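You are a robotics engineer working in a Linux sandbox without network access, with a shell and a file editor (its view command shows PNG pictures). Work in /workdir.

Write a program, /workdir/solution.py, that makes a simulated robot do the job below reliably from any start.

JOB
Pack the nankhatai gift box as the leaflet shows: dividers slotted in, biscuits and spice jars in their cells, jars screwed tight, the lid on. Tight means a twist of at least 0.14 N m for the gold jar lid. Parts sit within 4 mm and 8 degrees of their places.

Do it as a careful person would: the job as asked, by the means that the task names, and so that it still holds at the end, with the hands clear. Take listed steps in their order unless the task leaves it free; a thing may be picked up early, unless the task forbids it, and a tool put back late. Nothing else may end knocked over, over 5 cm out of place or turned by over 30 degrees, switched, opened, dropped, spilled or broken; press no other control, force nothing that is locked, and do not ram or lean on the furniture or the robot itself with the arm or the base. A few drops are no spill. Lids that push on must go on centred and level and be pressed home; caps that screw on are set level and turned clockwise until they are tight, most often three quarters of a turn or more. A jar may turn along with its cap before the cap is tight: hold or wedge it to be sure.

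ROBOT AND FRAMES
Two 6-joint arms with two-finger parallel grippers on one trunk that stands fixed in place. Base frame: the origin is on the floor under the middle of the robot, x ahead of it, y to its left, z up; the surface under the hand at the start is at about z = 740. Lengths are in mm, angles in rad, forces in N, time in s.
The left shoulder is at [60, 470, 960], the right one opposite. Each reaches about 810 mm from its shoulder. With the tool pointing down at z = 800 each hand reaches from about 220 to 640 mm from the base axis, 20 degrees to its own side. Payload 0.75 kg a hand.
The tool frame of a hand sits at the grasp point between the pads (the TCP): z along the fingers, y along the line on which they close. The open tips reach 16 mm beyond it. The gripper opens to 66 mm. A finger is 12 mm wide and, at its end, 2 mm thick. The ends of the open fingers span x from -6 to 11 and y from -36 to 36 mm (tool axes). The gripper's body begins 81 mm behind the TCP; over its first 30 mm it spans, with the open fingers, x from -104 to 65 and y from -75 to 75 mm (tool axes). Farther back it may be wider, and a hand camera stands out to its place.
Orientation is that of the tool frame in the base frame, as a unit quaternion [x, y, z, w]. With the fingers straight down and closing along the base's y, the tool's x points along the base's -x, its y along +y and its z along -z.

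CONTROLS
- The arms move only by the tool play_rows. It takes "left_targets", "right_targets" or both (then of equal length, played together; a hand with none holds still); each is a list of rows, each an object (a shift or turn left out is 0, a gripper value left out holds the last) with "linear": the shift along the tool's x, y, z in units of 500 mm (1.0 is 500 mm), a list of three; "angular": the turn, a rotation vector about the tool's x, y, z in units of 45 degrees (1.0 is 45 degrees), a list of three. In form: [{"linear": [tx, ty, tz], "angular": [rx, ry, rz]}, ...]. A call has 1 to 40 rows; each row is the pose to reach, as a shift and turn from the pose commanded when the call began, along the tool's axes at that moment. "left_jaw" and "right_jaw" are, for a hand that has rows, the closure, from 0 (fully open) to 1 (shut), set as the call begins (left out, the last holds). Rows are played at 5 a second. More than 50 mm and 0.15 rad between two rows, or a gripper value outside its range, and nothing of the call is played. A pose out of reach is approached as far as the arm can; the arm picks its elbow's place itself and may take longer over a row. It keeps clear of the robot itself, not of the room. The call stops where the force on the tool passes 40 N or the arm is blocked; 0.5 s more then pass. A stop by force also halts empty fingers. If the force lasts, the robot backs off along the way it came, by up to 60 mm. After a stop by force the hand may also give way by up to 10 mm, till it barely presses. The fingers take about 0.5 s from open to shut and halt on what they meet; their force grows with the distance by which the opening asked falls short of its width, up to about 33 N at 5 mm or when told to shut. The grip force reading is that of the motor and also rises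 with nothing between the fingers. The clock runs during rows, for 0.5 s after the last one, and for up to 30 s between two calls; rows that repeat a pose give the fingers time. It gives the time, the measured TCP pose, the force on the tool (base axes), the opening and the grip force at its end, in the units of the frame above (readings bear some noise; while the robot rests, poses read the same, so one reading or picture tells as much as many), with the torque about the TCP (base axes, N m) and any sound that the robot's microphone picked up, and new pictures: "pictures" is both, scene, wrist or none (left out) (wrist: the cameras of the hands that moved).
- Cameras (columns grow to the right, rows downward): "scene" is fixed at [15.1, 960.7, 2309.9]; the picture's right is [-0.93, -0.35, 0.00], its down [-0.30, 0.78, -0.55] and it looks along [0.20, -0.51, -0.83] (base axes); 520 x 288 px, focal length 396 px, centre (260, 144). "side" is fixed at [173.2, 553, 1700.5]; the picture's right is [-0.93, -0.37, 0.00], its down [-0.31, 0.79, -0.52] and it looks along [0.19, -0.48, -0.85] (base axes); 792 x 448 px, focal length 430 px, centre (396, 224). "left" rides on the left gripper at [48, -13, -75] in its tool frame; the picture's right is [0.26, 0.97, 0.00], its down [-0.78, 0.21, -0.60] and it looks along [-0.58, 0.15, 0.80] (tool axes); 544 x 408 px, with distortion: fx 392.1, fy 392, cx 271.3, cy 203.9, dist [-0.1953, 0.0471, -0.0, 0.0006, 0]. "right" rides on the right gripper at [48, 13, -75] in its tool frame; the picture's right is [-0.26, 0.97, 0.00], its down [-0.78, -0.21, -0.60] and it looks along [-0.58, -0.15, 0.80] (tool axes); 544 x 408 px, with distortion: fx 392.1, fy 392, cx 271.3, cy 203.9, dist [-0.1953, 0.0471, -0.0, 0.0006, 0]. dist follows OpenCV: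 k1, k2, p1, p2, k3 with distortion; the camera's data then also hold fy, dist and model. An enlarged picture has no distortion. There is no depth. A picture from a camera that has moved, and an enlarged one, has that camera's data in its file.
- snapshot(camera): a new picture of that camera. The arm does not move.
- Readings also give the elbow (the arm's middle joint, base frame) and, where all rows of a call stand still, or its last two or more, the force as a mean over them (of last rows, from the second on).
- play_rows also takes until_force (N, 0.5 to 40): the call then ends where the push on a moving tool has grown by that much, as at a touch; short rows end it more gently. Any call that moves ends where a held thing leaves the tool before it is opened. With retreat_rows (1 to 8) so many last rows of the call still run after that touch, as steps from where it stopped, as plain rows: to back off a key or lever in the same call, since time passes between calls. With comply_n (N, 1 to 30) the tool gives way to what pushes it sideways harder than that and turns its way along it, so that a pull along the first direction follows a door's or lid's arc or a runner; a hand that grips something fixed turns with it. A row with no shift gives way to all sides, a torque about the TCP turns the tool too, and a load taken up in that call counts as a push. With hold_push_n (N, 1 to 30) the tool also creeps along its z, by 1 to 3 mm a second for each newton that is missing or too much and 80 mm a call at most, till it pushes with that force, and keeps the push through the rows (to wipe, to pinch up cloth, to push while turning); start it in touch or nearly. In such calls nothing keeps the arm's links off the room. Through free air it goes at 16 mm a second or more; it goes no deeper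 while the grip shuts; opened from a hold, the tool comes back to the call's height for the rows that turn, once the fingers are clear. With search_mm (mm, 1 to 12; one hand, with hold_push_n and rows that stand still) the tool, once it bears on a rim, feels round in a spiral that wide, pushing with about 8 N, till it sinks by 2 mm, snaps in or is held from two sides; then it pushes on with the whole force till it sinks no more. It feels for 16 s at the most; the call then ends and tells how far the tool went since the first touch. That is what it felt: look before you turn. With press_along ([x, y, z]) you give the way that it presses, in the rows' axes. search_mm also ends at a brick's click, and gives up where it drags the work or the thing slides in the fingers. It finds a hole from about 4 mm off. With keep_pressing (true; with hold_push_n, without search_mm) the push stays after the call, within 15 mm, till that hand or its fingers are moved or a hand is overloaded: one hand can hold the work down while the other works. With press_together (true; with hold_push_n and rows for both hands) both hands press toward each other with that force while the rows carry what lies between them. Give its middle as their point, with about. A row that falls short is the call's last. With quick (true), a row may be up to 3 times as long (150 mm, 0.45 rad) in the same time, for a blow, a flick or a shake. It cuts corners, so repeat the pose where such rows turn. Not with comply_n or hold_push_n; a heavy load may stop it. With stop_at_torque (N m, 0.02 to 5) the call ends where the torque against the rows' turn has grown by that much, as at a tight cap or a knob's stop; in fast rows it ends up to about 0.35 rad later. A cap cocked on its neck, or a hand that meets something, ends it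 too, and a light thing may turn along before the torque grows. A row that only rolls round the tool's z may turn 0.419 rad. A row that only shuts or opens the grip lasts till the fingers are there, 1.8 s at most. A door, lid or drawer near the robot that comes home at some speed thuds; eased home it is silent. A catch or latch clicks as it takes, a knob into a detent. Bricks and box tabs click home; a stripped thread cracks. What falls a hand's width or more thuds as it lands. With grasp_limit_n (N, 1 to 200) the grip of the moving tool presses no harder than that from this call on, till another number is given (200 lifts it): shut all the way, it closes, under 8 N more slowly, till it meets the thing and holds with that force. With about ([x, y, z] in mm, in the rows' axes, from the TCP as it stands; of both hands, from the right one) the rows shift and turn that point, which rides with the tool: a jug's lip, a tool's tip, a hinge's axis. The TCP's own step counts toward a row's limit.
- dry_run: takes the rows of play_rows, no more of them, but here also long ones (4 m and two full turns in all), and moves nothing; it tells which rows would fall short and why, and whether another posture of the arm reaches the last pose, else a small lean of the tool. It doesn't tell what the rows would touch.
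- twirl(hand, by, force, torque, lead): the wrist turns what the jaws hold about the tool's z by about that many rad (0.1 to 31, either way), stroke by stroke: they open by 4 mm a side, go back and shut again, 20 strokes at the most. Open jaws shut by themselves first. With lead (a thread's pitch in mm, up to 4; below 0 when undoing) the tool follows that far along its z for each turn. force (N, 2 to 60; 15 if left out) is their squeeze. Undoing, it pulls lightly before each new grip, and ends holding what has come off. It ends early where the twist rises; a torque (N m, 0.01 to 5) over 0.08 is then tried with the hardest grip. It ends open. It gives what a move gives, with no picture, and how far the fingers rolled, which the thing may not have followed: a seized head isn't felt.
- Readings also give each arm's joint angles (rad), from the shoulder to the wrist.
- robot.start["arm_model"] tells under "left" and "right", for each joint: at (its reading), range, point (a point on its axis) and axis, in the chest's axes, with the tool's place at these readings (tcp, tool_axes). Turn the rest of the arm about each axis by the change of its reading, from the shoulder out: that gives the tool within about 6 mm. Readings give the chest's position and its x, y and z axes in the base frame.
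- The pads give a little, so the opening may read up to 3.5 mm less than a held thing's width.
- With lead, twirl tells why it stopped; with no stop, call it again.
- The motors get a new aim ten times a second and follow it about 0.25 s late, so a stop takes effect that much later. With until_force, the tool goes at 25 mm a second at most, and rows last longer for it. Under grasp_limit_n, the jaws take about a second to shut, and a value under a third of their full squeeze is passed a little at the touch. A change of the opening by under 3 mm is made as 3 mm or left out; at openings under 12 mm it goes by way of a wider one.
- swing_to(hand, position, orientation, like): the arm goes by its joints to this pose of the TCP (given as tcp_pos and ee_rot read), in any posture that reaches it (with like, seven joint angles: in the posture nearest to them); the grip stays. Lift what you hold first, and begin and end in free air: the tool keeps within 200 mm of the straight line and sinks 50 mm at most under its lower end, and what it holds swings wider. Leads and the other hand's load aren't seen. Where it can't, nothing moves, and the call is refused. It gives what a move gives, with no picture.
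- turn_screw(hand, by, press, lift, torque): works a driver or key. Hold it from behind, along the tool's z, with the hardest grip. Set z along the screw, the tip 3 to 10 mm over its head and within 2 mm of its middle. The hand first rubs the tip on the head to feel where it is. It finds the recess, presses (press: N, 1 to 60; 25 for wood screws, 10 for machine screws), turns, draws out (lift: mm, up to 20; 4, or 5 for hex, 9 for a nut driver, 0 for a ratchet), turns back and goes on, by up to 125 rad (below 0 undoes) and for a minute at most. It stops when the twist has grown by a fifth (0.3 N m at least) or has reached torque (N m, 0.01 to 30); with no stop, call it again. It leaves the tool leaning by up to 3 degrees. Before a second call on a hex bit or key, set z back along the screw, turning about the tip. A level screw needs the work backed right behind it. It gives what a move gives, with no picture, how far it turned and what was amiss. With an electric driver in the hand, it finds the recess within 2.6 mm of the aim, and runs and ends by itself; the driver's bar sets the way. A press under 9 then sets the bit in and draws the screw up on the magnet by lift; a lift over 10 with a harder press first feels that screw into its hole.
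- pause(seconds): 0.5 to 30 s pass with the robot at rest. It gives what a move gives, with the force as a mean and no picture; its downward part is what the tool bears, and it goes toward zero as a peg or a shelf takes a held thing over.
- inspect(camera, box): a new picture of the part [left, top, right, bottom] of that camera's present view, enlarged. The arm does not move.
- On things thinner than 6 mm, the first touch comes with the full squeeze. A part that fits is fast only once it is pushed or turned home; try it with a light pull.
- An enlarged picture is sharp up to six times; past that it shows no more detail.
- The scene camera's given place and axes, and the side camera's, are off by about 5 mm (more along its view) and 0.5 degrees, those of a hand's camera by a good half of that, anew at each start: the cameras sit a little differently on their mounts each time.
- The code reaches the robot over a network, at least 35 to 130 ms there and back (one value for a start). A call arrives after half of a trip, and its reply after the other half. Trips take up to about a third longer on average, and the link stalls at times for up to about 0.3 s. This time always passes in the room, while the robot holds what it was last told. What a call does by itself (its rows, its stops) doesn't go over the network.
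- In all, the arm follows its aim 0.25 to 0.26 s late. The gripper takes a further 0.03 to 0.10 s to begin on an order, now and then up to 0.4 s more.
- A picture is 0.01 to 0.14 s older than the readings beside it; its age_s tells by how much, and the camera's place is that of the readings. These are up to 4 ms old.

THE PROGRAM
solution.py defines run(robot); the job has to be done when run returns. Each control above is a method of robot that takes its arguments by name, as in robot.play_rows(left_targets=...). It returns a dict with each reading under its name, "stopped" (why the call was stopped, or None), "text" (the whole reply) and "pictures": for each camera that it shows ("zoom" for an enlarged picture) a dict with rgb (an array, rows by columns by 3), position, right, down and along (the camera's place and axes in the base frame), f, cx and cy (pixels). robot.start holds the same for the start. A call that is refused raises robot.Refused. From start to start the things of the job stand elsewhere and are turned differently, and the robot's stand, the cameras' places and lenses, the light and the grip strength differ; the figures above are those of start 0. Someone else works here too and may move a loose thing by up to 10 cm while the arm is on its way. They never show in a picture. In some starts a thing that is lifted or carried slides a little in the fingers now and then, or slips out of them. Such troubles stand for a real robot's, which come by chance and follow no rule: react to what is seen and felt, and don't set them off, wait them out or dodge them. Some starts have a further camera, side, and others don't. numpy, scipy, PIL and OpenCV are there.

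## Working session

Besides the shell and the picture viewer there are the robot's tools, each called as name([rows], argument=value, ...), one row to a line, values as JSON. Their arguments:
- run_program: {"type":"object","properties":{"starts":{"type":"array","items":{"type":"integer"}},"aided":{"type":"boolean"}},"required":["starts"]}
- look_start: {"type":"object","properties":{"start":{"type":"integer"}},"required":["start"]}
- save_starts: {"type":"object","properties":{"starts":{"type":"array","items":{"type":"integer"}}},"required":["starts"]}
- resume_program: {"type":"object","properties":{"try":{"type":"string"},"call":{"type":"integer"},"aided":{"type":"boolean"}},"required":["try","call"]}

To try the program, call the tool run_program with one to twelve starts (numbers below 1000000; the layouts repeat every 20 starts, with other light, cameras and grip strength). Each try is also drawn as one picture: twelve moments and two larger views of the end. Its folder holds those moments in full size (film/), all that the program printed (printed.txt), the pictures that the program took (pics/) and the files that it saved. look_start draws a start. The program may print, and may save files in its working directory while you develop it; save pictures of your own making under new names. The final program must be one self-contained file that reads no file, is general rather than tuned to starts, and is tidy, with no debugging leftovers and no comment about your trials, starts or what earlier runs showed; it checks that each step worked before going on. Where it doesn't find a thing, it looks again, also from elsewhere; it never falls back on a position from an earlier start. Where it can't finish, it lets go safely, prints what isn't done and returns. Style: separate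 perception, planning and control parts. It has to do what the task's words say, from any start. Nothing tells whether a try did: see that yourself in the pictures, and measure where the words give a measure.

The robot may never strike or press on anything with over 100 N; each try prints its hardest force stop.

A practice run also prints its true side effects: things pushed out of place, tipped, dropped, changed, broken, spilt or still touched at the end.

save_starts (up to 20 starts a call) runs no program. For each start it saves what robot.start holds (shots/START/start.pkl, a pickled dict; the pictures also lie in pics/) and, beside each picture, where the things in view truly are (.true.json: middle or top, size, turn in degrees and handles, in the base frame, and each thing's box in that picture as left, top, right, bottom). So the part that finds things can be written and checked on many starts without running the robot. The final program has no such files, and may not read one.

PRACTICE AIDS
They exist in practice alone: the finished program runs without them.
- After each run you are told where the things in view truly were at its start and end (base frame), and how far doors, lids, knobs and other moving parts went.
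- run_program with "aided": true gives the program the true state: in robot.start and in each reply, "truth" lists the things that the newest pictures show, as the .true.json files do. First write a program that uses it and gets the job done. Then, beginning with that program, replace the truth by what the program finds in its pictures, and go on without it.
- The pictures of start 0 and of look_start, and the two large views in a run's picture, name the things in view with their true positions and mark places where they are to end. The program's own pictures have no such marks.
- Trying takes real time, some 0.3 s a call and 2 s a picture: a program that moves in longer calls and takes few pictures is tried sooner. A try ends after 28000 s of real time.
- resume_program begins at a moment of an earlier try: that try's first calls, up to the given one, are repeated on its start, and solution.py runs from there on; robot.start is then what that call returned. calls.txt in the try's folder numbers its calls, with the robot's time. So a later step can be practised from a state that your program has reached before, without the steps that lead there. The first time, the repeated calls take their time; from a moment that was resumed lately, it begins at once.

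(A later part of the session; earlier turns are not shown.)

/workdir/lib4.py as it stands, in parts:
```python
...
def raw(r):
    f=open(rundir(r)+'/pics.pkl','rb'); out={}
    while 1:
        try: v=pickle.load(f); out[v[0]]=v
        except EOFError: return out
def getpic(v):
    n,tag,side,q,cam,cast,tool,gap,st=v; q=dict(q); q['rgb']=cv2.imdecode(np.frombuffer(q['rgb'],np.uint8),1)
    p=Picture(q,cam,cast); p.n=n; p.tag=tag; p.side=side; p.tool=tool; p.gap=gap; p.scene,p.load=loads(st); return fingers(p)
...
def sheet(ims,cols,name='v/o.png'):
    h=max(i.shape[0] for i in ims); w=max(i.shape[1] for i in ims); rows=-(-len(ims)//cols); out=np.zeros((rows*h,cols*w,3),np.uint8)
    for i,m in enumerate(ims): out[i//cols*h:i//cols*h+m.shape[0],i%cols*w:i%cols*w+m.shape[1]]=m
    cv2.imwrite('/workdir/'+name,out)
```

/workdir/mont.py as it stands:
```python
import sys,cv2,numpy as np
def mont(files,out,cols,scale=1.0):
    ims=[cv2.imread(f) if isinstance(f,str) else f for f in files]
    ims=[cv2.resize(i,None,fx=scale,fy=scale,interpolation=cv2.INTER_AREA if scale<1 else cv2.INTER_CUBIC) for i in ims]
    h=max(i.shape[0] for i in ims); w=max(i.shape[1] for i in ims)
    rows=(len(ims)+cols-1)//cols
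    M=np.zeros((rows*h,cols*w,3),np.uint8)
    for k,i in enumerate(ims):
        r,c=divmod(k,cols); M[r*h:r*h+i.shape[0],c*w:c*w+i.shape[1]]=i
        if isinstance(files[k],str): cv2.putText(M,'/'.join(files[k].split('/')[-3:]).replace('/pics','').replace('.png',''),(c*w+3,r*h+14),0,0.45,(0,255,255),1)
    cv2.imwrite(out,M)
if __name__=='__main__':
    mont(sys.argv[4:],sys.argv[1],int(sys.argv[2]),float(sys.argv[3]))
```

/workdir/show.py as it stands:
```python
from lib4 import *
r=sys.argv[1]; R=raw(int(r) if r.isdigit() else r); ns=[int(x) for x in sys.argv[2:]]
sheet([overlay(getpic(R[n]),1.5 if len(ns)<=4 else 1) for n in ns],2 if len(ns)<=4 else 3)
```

```bash
cd /workdir; sed -n 75,217p runs/035_start104/dev.txt | grep -v "stops so far" | sed 's/^ *//' | cut -c1-140 | head -100; python3 show.py 035_start104 51 52 58 60
```

```text
STEP 3 short divider in its place call 186 t 335 real 487
locate left short divider [659.  238.9 747.9]
p72 resting 98/102 [-2.1 1.4 0.1 0.0 0.0 0.1] z 748.0
p73 refit short divider 24/29 [-0.6 -0.0 0.1 0.0 0.1 -0.0] 
move c191 [-0.4 -1.4 -0.5 0.3 -0.0 -0.1] e0.94 tilt 24 gap 20.3
move c192 [-0.2 1.4 1.3 -0.2 0.1 0.0] e0.95 tilt 24 gap 20.3
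shut c193 3.1 [0.2 -0.9 0.7 0.0 -0.2 -0.2]
move c194 [-4.8 1.6 -14.5 0.4 1.6 0.5] e0.95 tilt 24 gap 2.3
*** Trouble: the left arm stopped: stopped in row 3 (left hand): the force on the tool passed its limit at 40 N (the readings are from after
*** More trouble: the left arm stopped: stopped in row 4 (left hand): the force on the tool passed its limit at 40 N (the readings are from 
STEP 3 short divider in its place call 197 t 355 real 513
locate left short divider [642.1 249.1 759.2]
p74 resting 20/20 [0.1 -0.1 0.0 -0.0 -0.0 1.5] z 908.5
p75 refit short divider 12/18 [0.9 -8.5 -0.1 2.8 0.2 0.3] BAD
locate left short divider [574.3 233.6 937. ]
p76 resting 22/97 [13.3 1.1 0.2 -0.0 0.0 -0.4] z 1075.7
p77 resting 10/78 [-3.5 12.2 -0.4 0.0 0.0 -4.1] z 1183.0
*** Trouble: the short divider is no longer where it was.
p78 box 417/459 w0.86 [0.3 0.1 0.5 -0.1 -0.1 0.2] 
p79 stock [('short ', 678, 252, 747, 0), ('short ', 562, 232, 746, 0)] missing []
STEP 3 short divider in its place call 215 t 390 real 559
locate left short divider [562.  232.5 746. ]
p80 resting 63/86 [0.0 -0.9 0.3 0.0 0.0 0.1] z 746.2
p81 refit short divider 26/41 [0.0 -0.6 -0.2 0.5 0.0 -0.0] 
move c220 [-0.1 0.8 -0.4 -0.1 0.3 0.2] e1.12 tilt 6 gap 20.2
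move c221 [1.3 -1.1 0.9 0.2 -0.4 -0.1] e1.13 tilt 6 gap 20.2
shut c222 1.6 [0.6 -0.4 -0.3 -0.1 -0.2 -0.1]
move c223 [-0.3 -0.0 -4.6 0.1 0.3 0.2] e1.12 tilt 7 gap 1.6
p82 held 18/21 17/21 17/21 17/21 [-0.0 0.5 -0.1 0.0 0.0 0.1] 
p82 box 172/195 w0.81 [-0.6 0.1 0.6 0.1 0.2 0.1] 
move c226 [1.2 1.2 0.0 -0.1 -0.0 0.0] e0.96 tilt 7 gap 1.6
move c227 [0.6 0.8 -0.9 0.0 0.1 0.4] e0.96 tilt 7 gap 1.6
move c228 [-0.4 -0.6 0.4 0.2 -0.0 0.1] e0.95 tilt 7 gap 1.6
move c229 [1.6 -2.0 7.2 -0.4 -0.5 -0.4] e0.96 tilt 7 gap 1.6
wiggle [2.2 -2.8 7.5 -0.6 -0.3 -0.1]
move c231 [2.3 -2.8 7.4 -0.6 -0.6 -0.1] e0.96 tilt 7 gap 1.6
lower inf [2.5 -3.1 18.3 -0.6 -0.6 -0.1]
*** The short divider has caught on something.
p83 held 18/21 19/22 19/22 19/22 [-0.0 0.1 -0.0 0.0 0.0 0.0] 
p83 box 170/187 w0.86 [1.4 -0.4 0.2 0.1 0.1 -0.2] 
move c236 [-0.5 -0.1 4.5 -0.2 -0.2 0.0] e0.96 tilt 7 gap 1.6
move c237 [0.8 -1.6 7.3 -0.6 -0.5 0.4] e0.96 tilt 7 gap 1.6
wiggle [1.6 -2.8 7.0 -1.0 -0.4 0.4]
move c239 [1.6 -2.8 7.1 -0.9 -0.5 0.3] e0.95 tilt 7 gap 1.6
lower inf [1.8 -3.2 18.1 -0.9 -0.5 0.3]
*** The short divider has caught on something.
p84 held 18/21 19/22 19/22 19/22 [-0.0 -0.0 -0.0 0.0 0.0 0.0] 
p84 box 171/189 w0.85 [0.5 -0.3 0.1 0.1 0.1 -0.0] 
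move c244 [1.4 -1.4 5.9 -0.2 -0.3 0.1] e0.93 tilt 7 gap 1.6
move c245 [-1.5 -0.5 -1.0 -0.2 0.2 -0.2] e0.95 tilt 7 gap 1.6
move c246 [-0.7 -0.1 -1.2 0.0 0.1 0.2] e0.94 tilt 7 gap 1.6
move c247 [0.8 -0.5 3.8 0.1 -0.4 -0.2] e0.95 tilt 7 gap 1.8
move c248 [1.6 -1.2 9.9 -0.2 -0.5 -0.3] e0.95 tilt 7 gap 1.6
wiggle [2.4 -3.2 7.5 -0.4 -0.5 -0.3]
move c250 [2.7 -3.4 9.9 -0.7 -0.6 -0.3] e0.94 tilt 7 gap 1.6
lower inf [3.0 -3.7 9.9 -0.7 -0.6 -0.3]
*** The short divider has caught on something.
p85 held 14/21 14/21 14/21 14/21 [0.0 -0.2 0.0 -0.0 -0.0 -0.1] 
p85 box 171/188 w0.86 [1.9 -2.2 -0.1 0.0 0.1 -0.2] 
move c255 [-0.5 -1.3 1.2 -0.2 0.2 0.3] e0.91 tilt 7 gap 1.6
move c256 [-0.1 -1.2 1.2 0.1 0.1 -0.1] e0.91 tilt 7 gap 1.6
move c257 [-0.9 1.2 -4.6 0.2 -0.0 -0.3] e0.93 tilt 7 gap 1.6
move c258 [2.0 -1.2 4.6 -0.2 -0.5 0.0] e0.92 tilt 7 gap 1.6
move c259 [3.1 -1.1 11.3 -0.3 -0.4 0.2] e0.91 tilt 7 gap 1.6
wiggle [3.1 -2.4 7.0 -0.4 -0.1 0.2]
move c261 [3.4 -2.8 10.9 -0.4 -0.6 0.1] e0.91 tilt 7 gap 1.6
lower inf [3.6 -3.0 10.8 -0.4 -0.6 0.1]
*** The short divider has caught on something.
p86 held 14/21 15/21 15/21 15/21 [0.0 -0.2 0.0 -0.0 -0.0 -0.1] 
p86 box 165/182 w0.86 [1.3 -1.8 -0.1 -0.0 0.1 0.1] 
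move c266 [-0.1 -0.3 4.0 -0.1 -0.1 -0.2] e0.90 tilt 7 gap 1.6
move c267 [0.8 -0.2 1.0 -0.3 -0.0 0.1] e0.91 tilt 7 gap 1.6
move c268 [2.0 -2.2 10.7 -0.5 -0.5 -0.0] e0.90 tilt 7 gap 1.6
wiggle [2.4 -2.9 7.5 -0.7 -0.6 0.1]
move c270 [2.6 -3.0 10.7 -0.8 -0.7 0.1] e0.90 tilt 7 gap 1.6
lower inf [2.9 -3.3 10.7 -0.8 -0.7 0.1]
*** The short divider has caught on something.
*** Trouble: the short divider won't go in.
```

View /workdir/v/o.png

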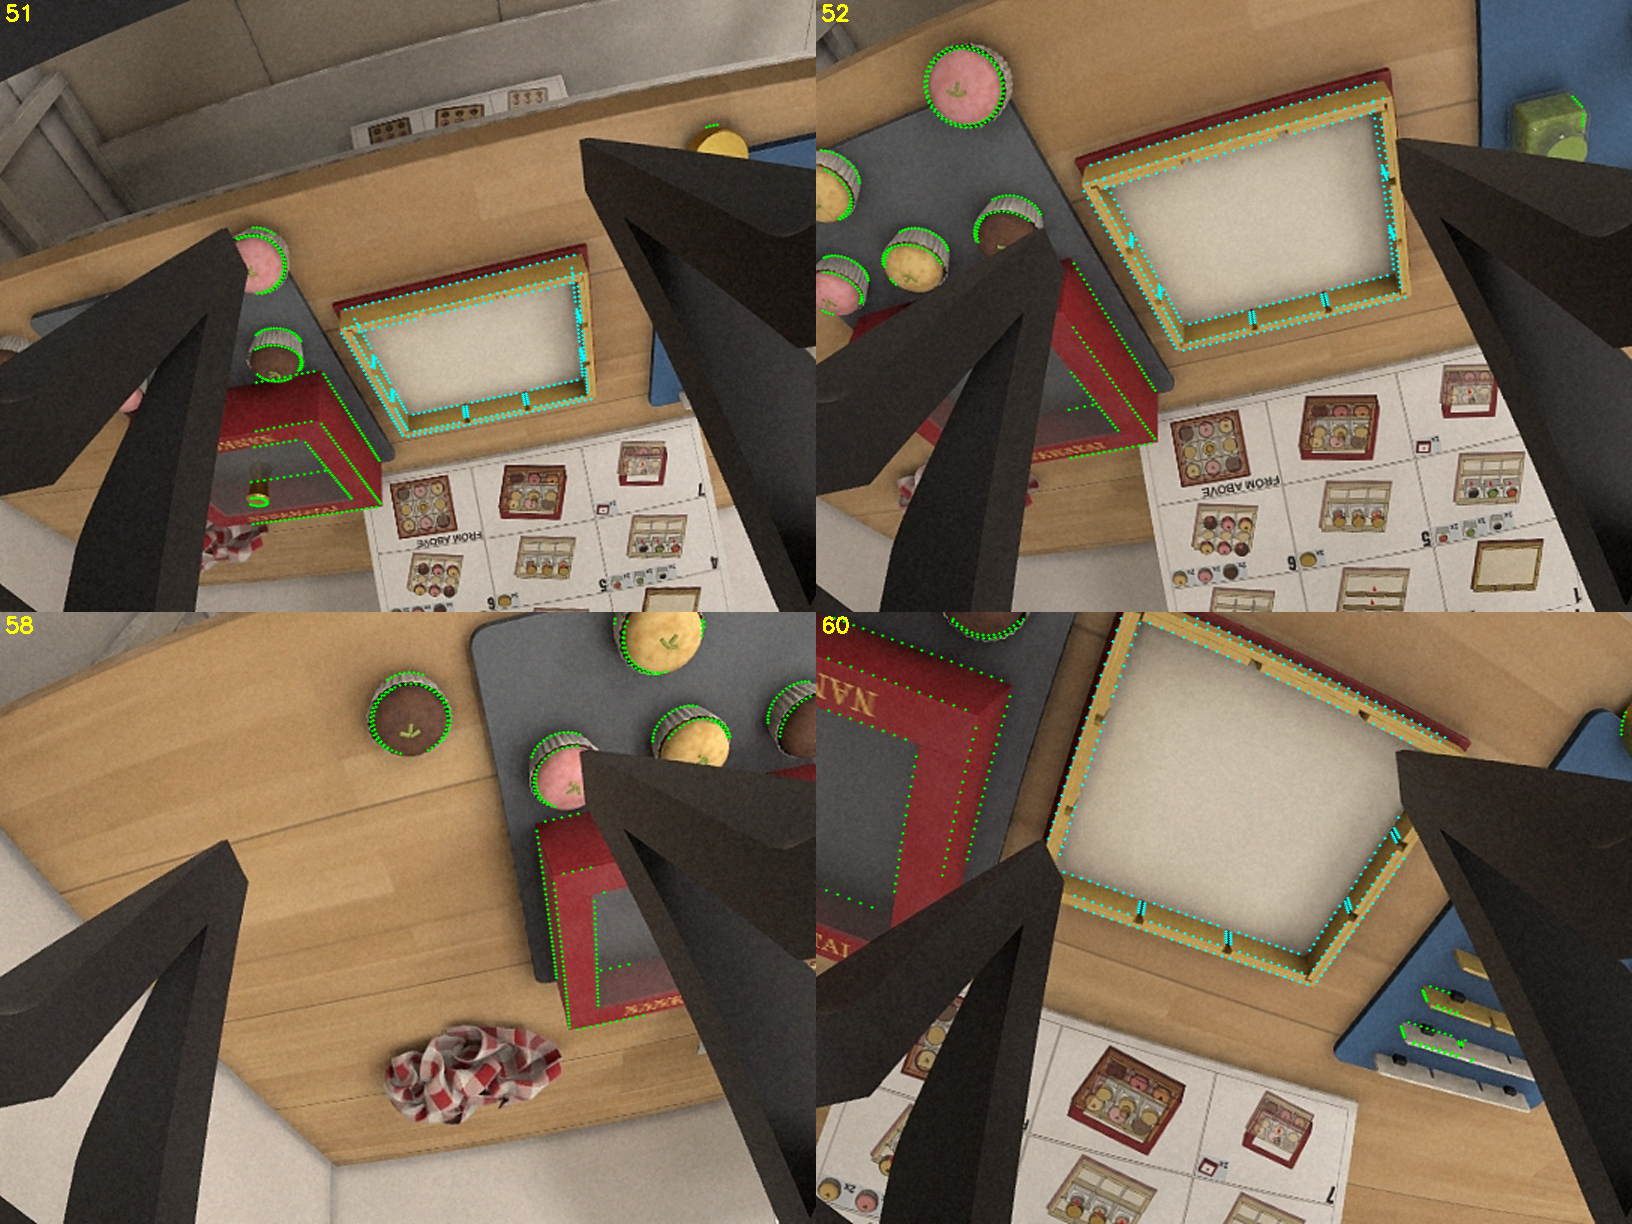

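```bash
cd /workdir; python3 - <<'EOF'
from lib4 import *
R=raw('035_start104'); ims=[]
for n in (72,73):
    p=getpic(R[n]); ims.append(cv2.resize(p.rgb.astype(np.uint8)[...,::-1],None,fx=1.6,fy=1.6,interpolation=cv2.INTER_CUBIC))
sheet(ims,2)
EOF
grep -n "STEP [23] " -A12 runs/035_start118/dev.txt | grep -v "stops so" | cut -c1-120 | head -40
```

```text
73:STEP 3 short divider in its place call 144 t 265 real 444
74-  locate left short divider [657.1 354.7 746.2]
75-  p52 resting 98/102 [-3.5 0.1 1.5 0.0 0.0 -0.0] z 747.7
76-  p53 refit short divider 66/68 [-0.1 -0.0 0.7 0.1 0.2 0.1] 
77-     move c149 [0.8 -0.2 2.7 -0.2 -0.2 -0.2] e0.78 tilt 7 gap 19.6
78-     move c150 [-1.4 1.4 -1.4 0.2 0.3 0.1] e0.79 tilt 7 gap 19.6
79-     shut c151 1.6 [0.1 0.1 -0.4 0.1 -0.1 0.0]
80-     move c152 [0.7 0.7 -4.3 0.2 0.2 -0.1] e0.77 tilt 7 gap 1.6
81-  p54 held 17/23 16/23 16/23 16/23 [0.0 -0.1 0.0 -0.0 -0.0 -0.0] 
82-  p54 box 138/165 w0.69 [0.3 -0.1 -0.2 0.0 -0.1 0.1] 
83-     move c155 [0.5 0.6 -0.5 0.3 -0.2 -0.0] e1.54 tilt 6 gap 1.6
84-     move c156 [-0.6 0.1 -0.3 0.1 0.3 0.2] e1.55 tilt 6 gap 1.6
85-     move c157 [-0.3 -0.2 1.0 0.1 0.4 0.3] e1.54 tilt 6 gap 1.6
--
91:STEP 2 short divider in its place call 164 t 298 real 489
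92-  locate left short divider [697.5 354.9 745.5]
93-  p56 resting 98/102 [-4.6 0.3 2.7 0.0 -0.0 -0.4] z 748.1
94-  p57 refit short divider 58/58 [-0.6 -0.0 0.4 -0.0 0.1 -0.1] 
95-     move c169 [-0.8 -0.6 -0.2 0.0 0.3 -0.2] e0.77 tilt 17 gap 20.0
96-     move c170 [0.3 -0.1 -0.3 -0.0 -0.3 -0.1] e0.78 tilt 17 gap 20.0
97-     shut c171 1.8 [-0.3 0.4 -1.4 0.1 0.1 0.2]
98-     move c172 [-5.0 1.0 -13.9 0.2 1.7 -0.0] e0.77 tilt 17 gap 1.6
99-  p58 held 17/19 16/18 16/18 16/18 [0.0 -0.1 0.0 -0.0 -0.0 -0.0] 
100-  p58 box 213/276 w0.70 [0.4 -0.3 -0.1 0.0 -0.0 0.1] 
101-     move c175 [1.5 -0.1 1.2 -0.3 -0.2 0.3] e1.10 tilt 6 gap 1.6
102-     move c176 [1.0 0.6 -1.2 -0.1 0.1 0.0] e1.10 tilt 6 gap 1.6
103-     move c177 [-0.8 0.8 -1.2 0.2 0.3 0.0] e1.10 tilt 6 gap 1.6
```

View /workdir/v/o.png

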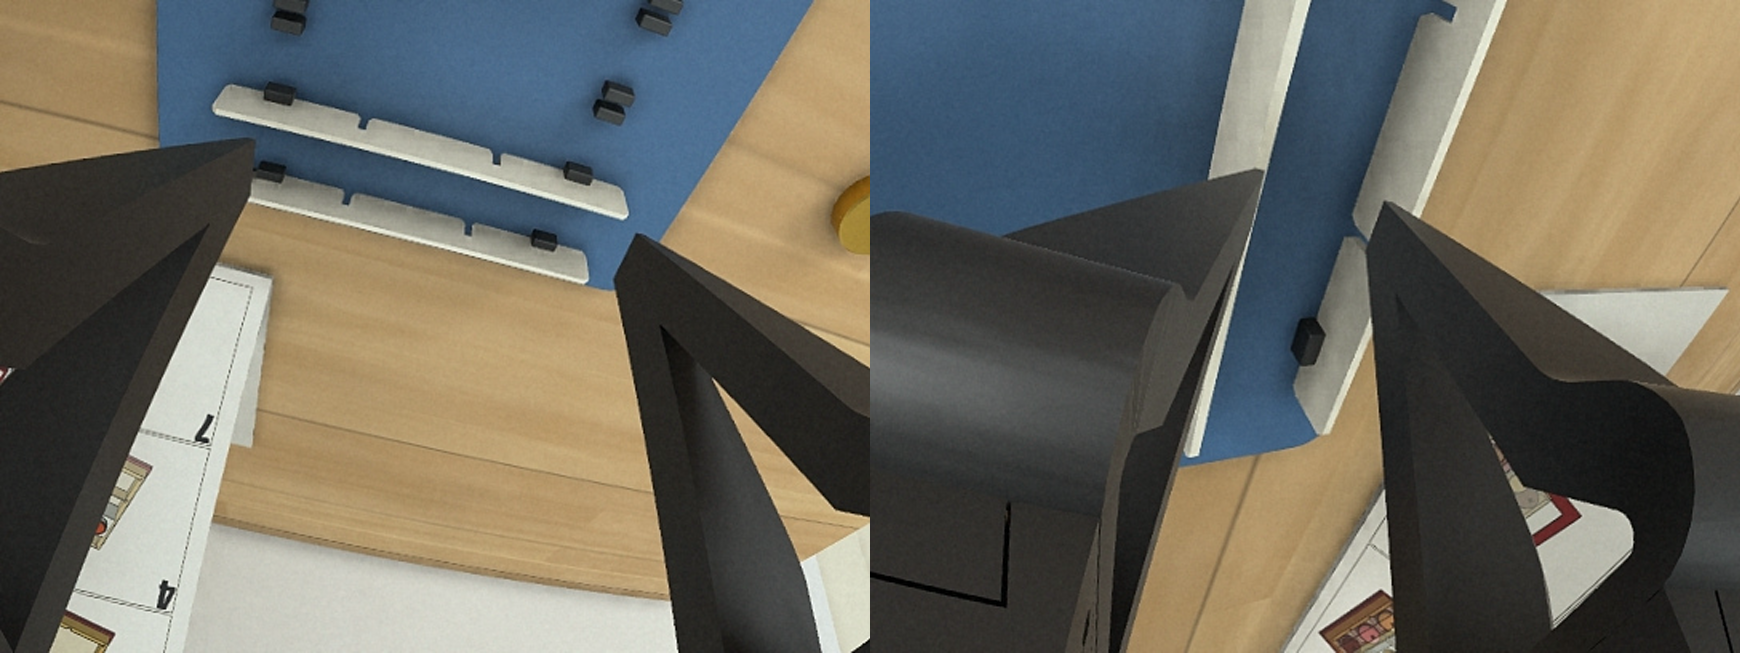

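```bash
cd /workdir; python3 show.py 035_start104 80 81 82 85
```

```text
(no output)
```

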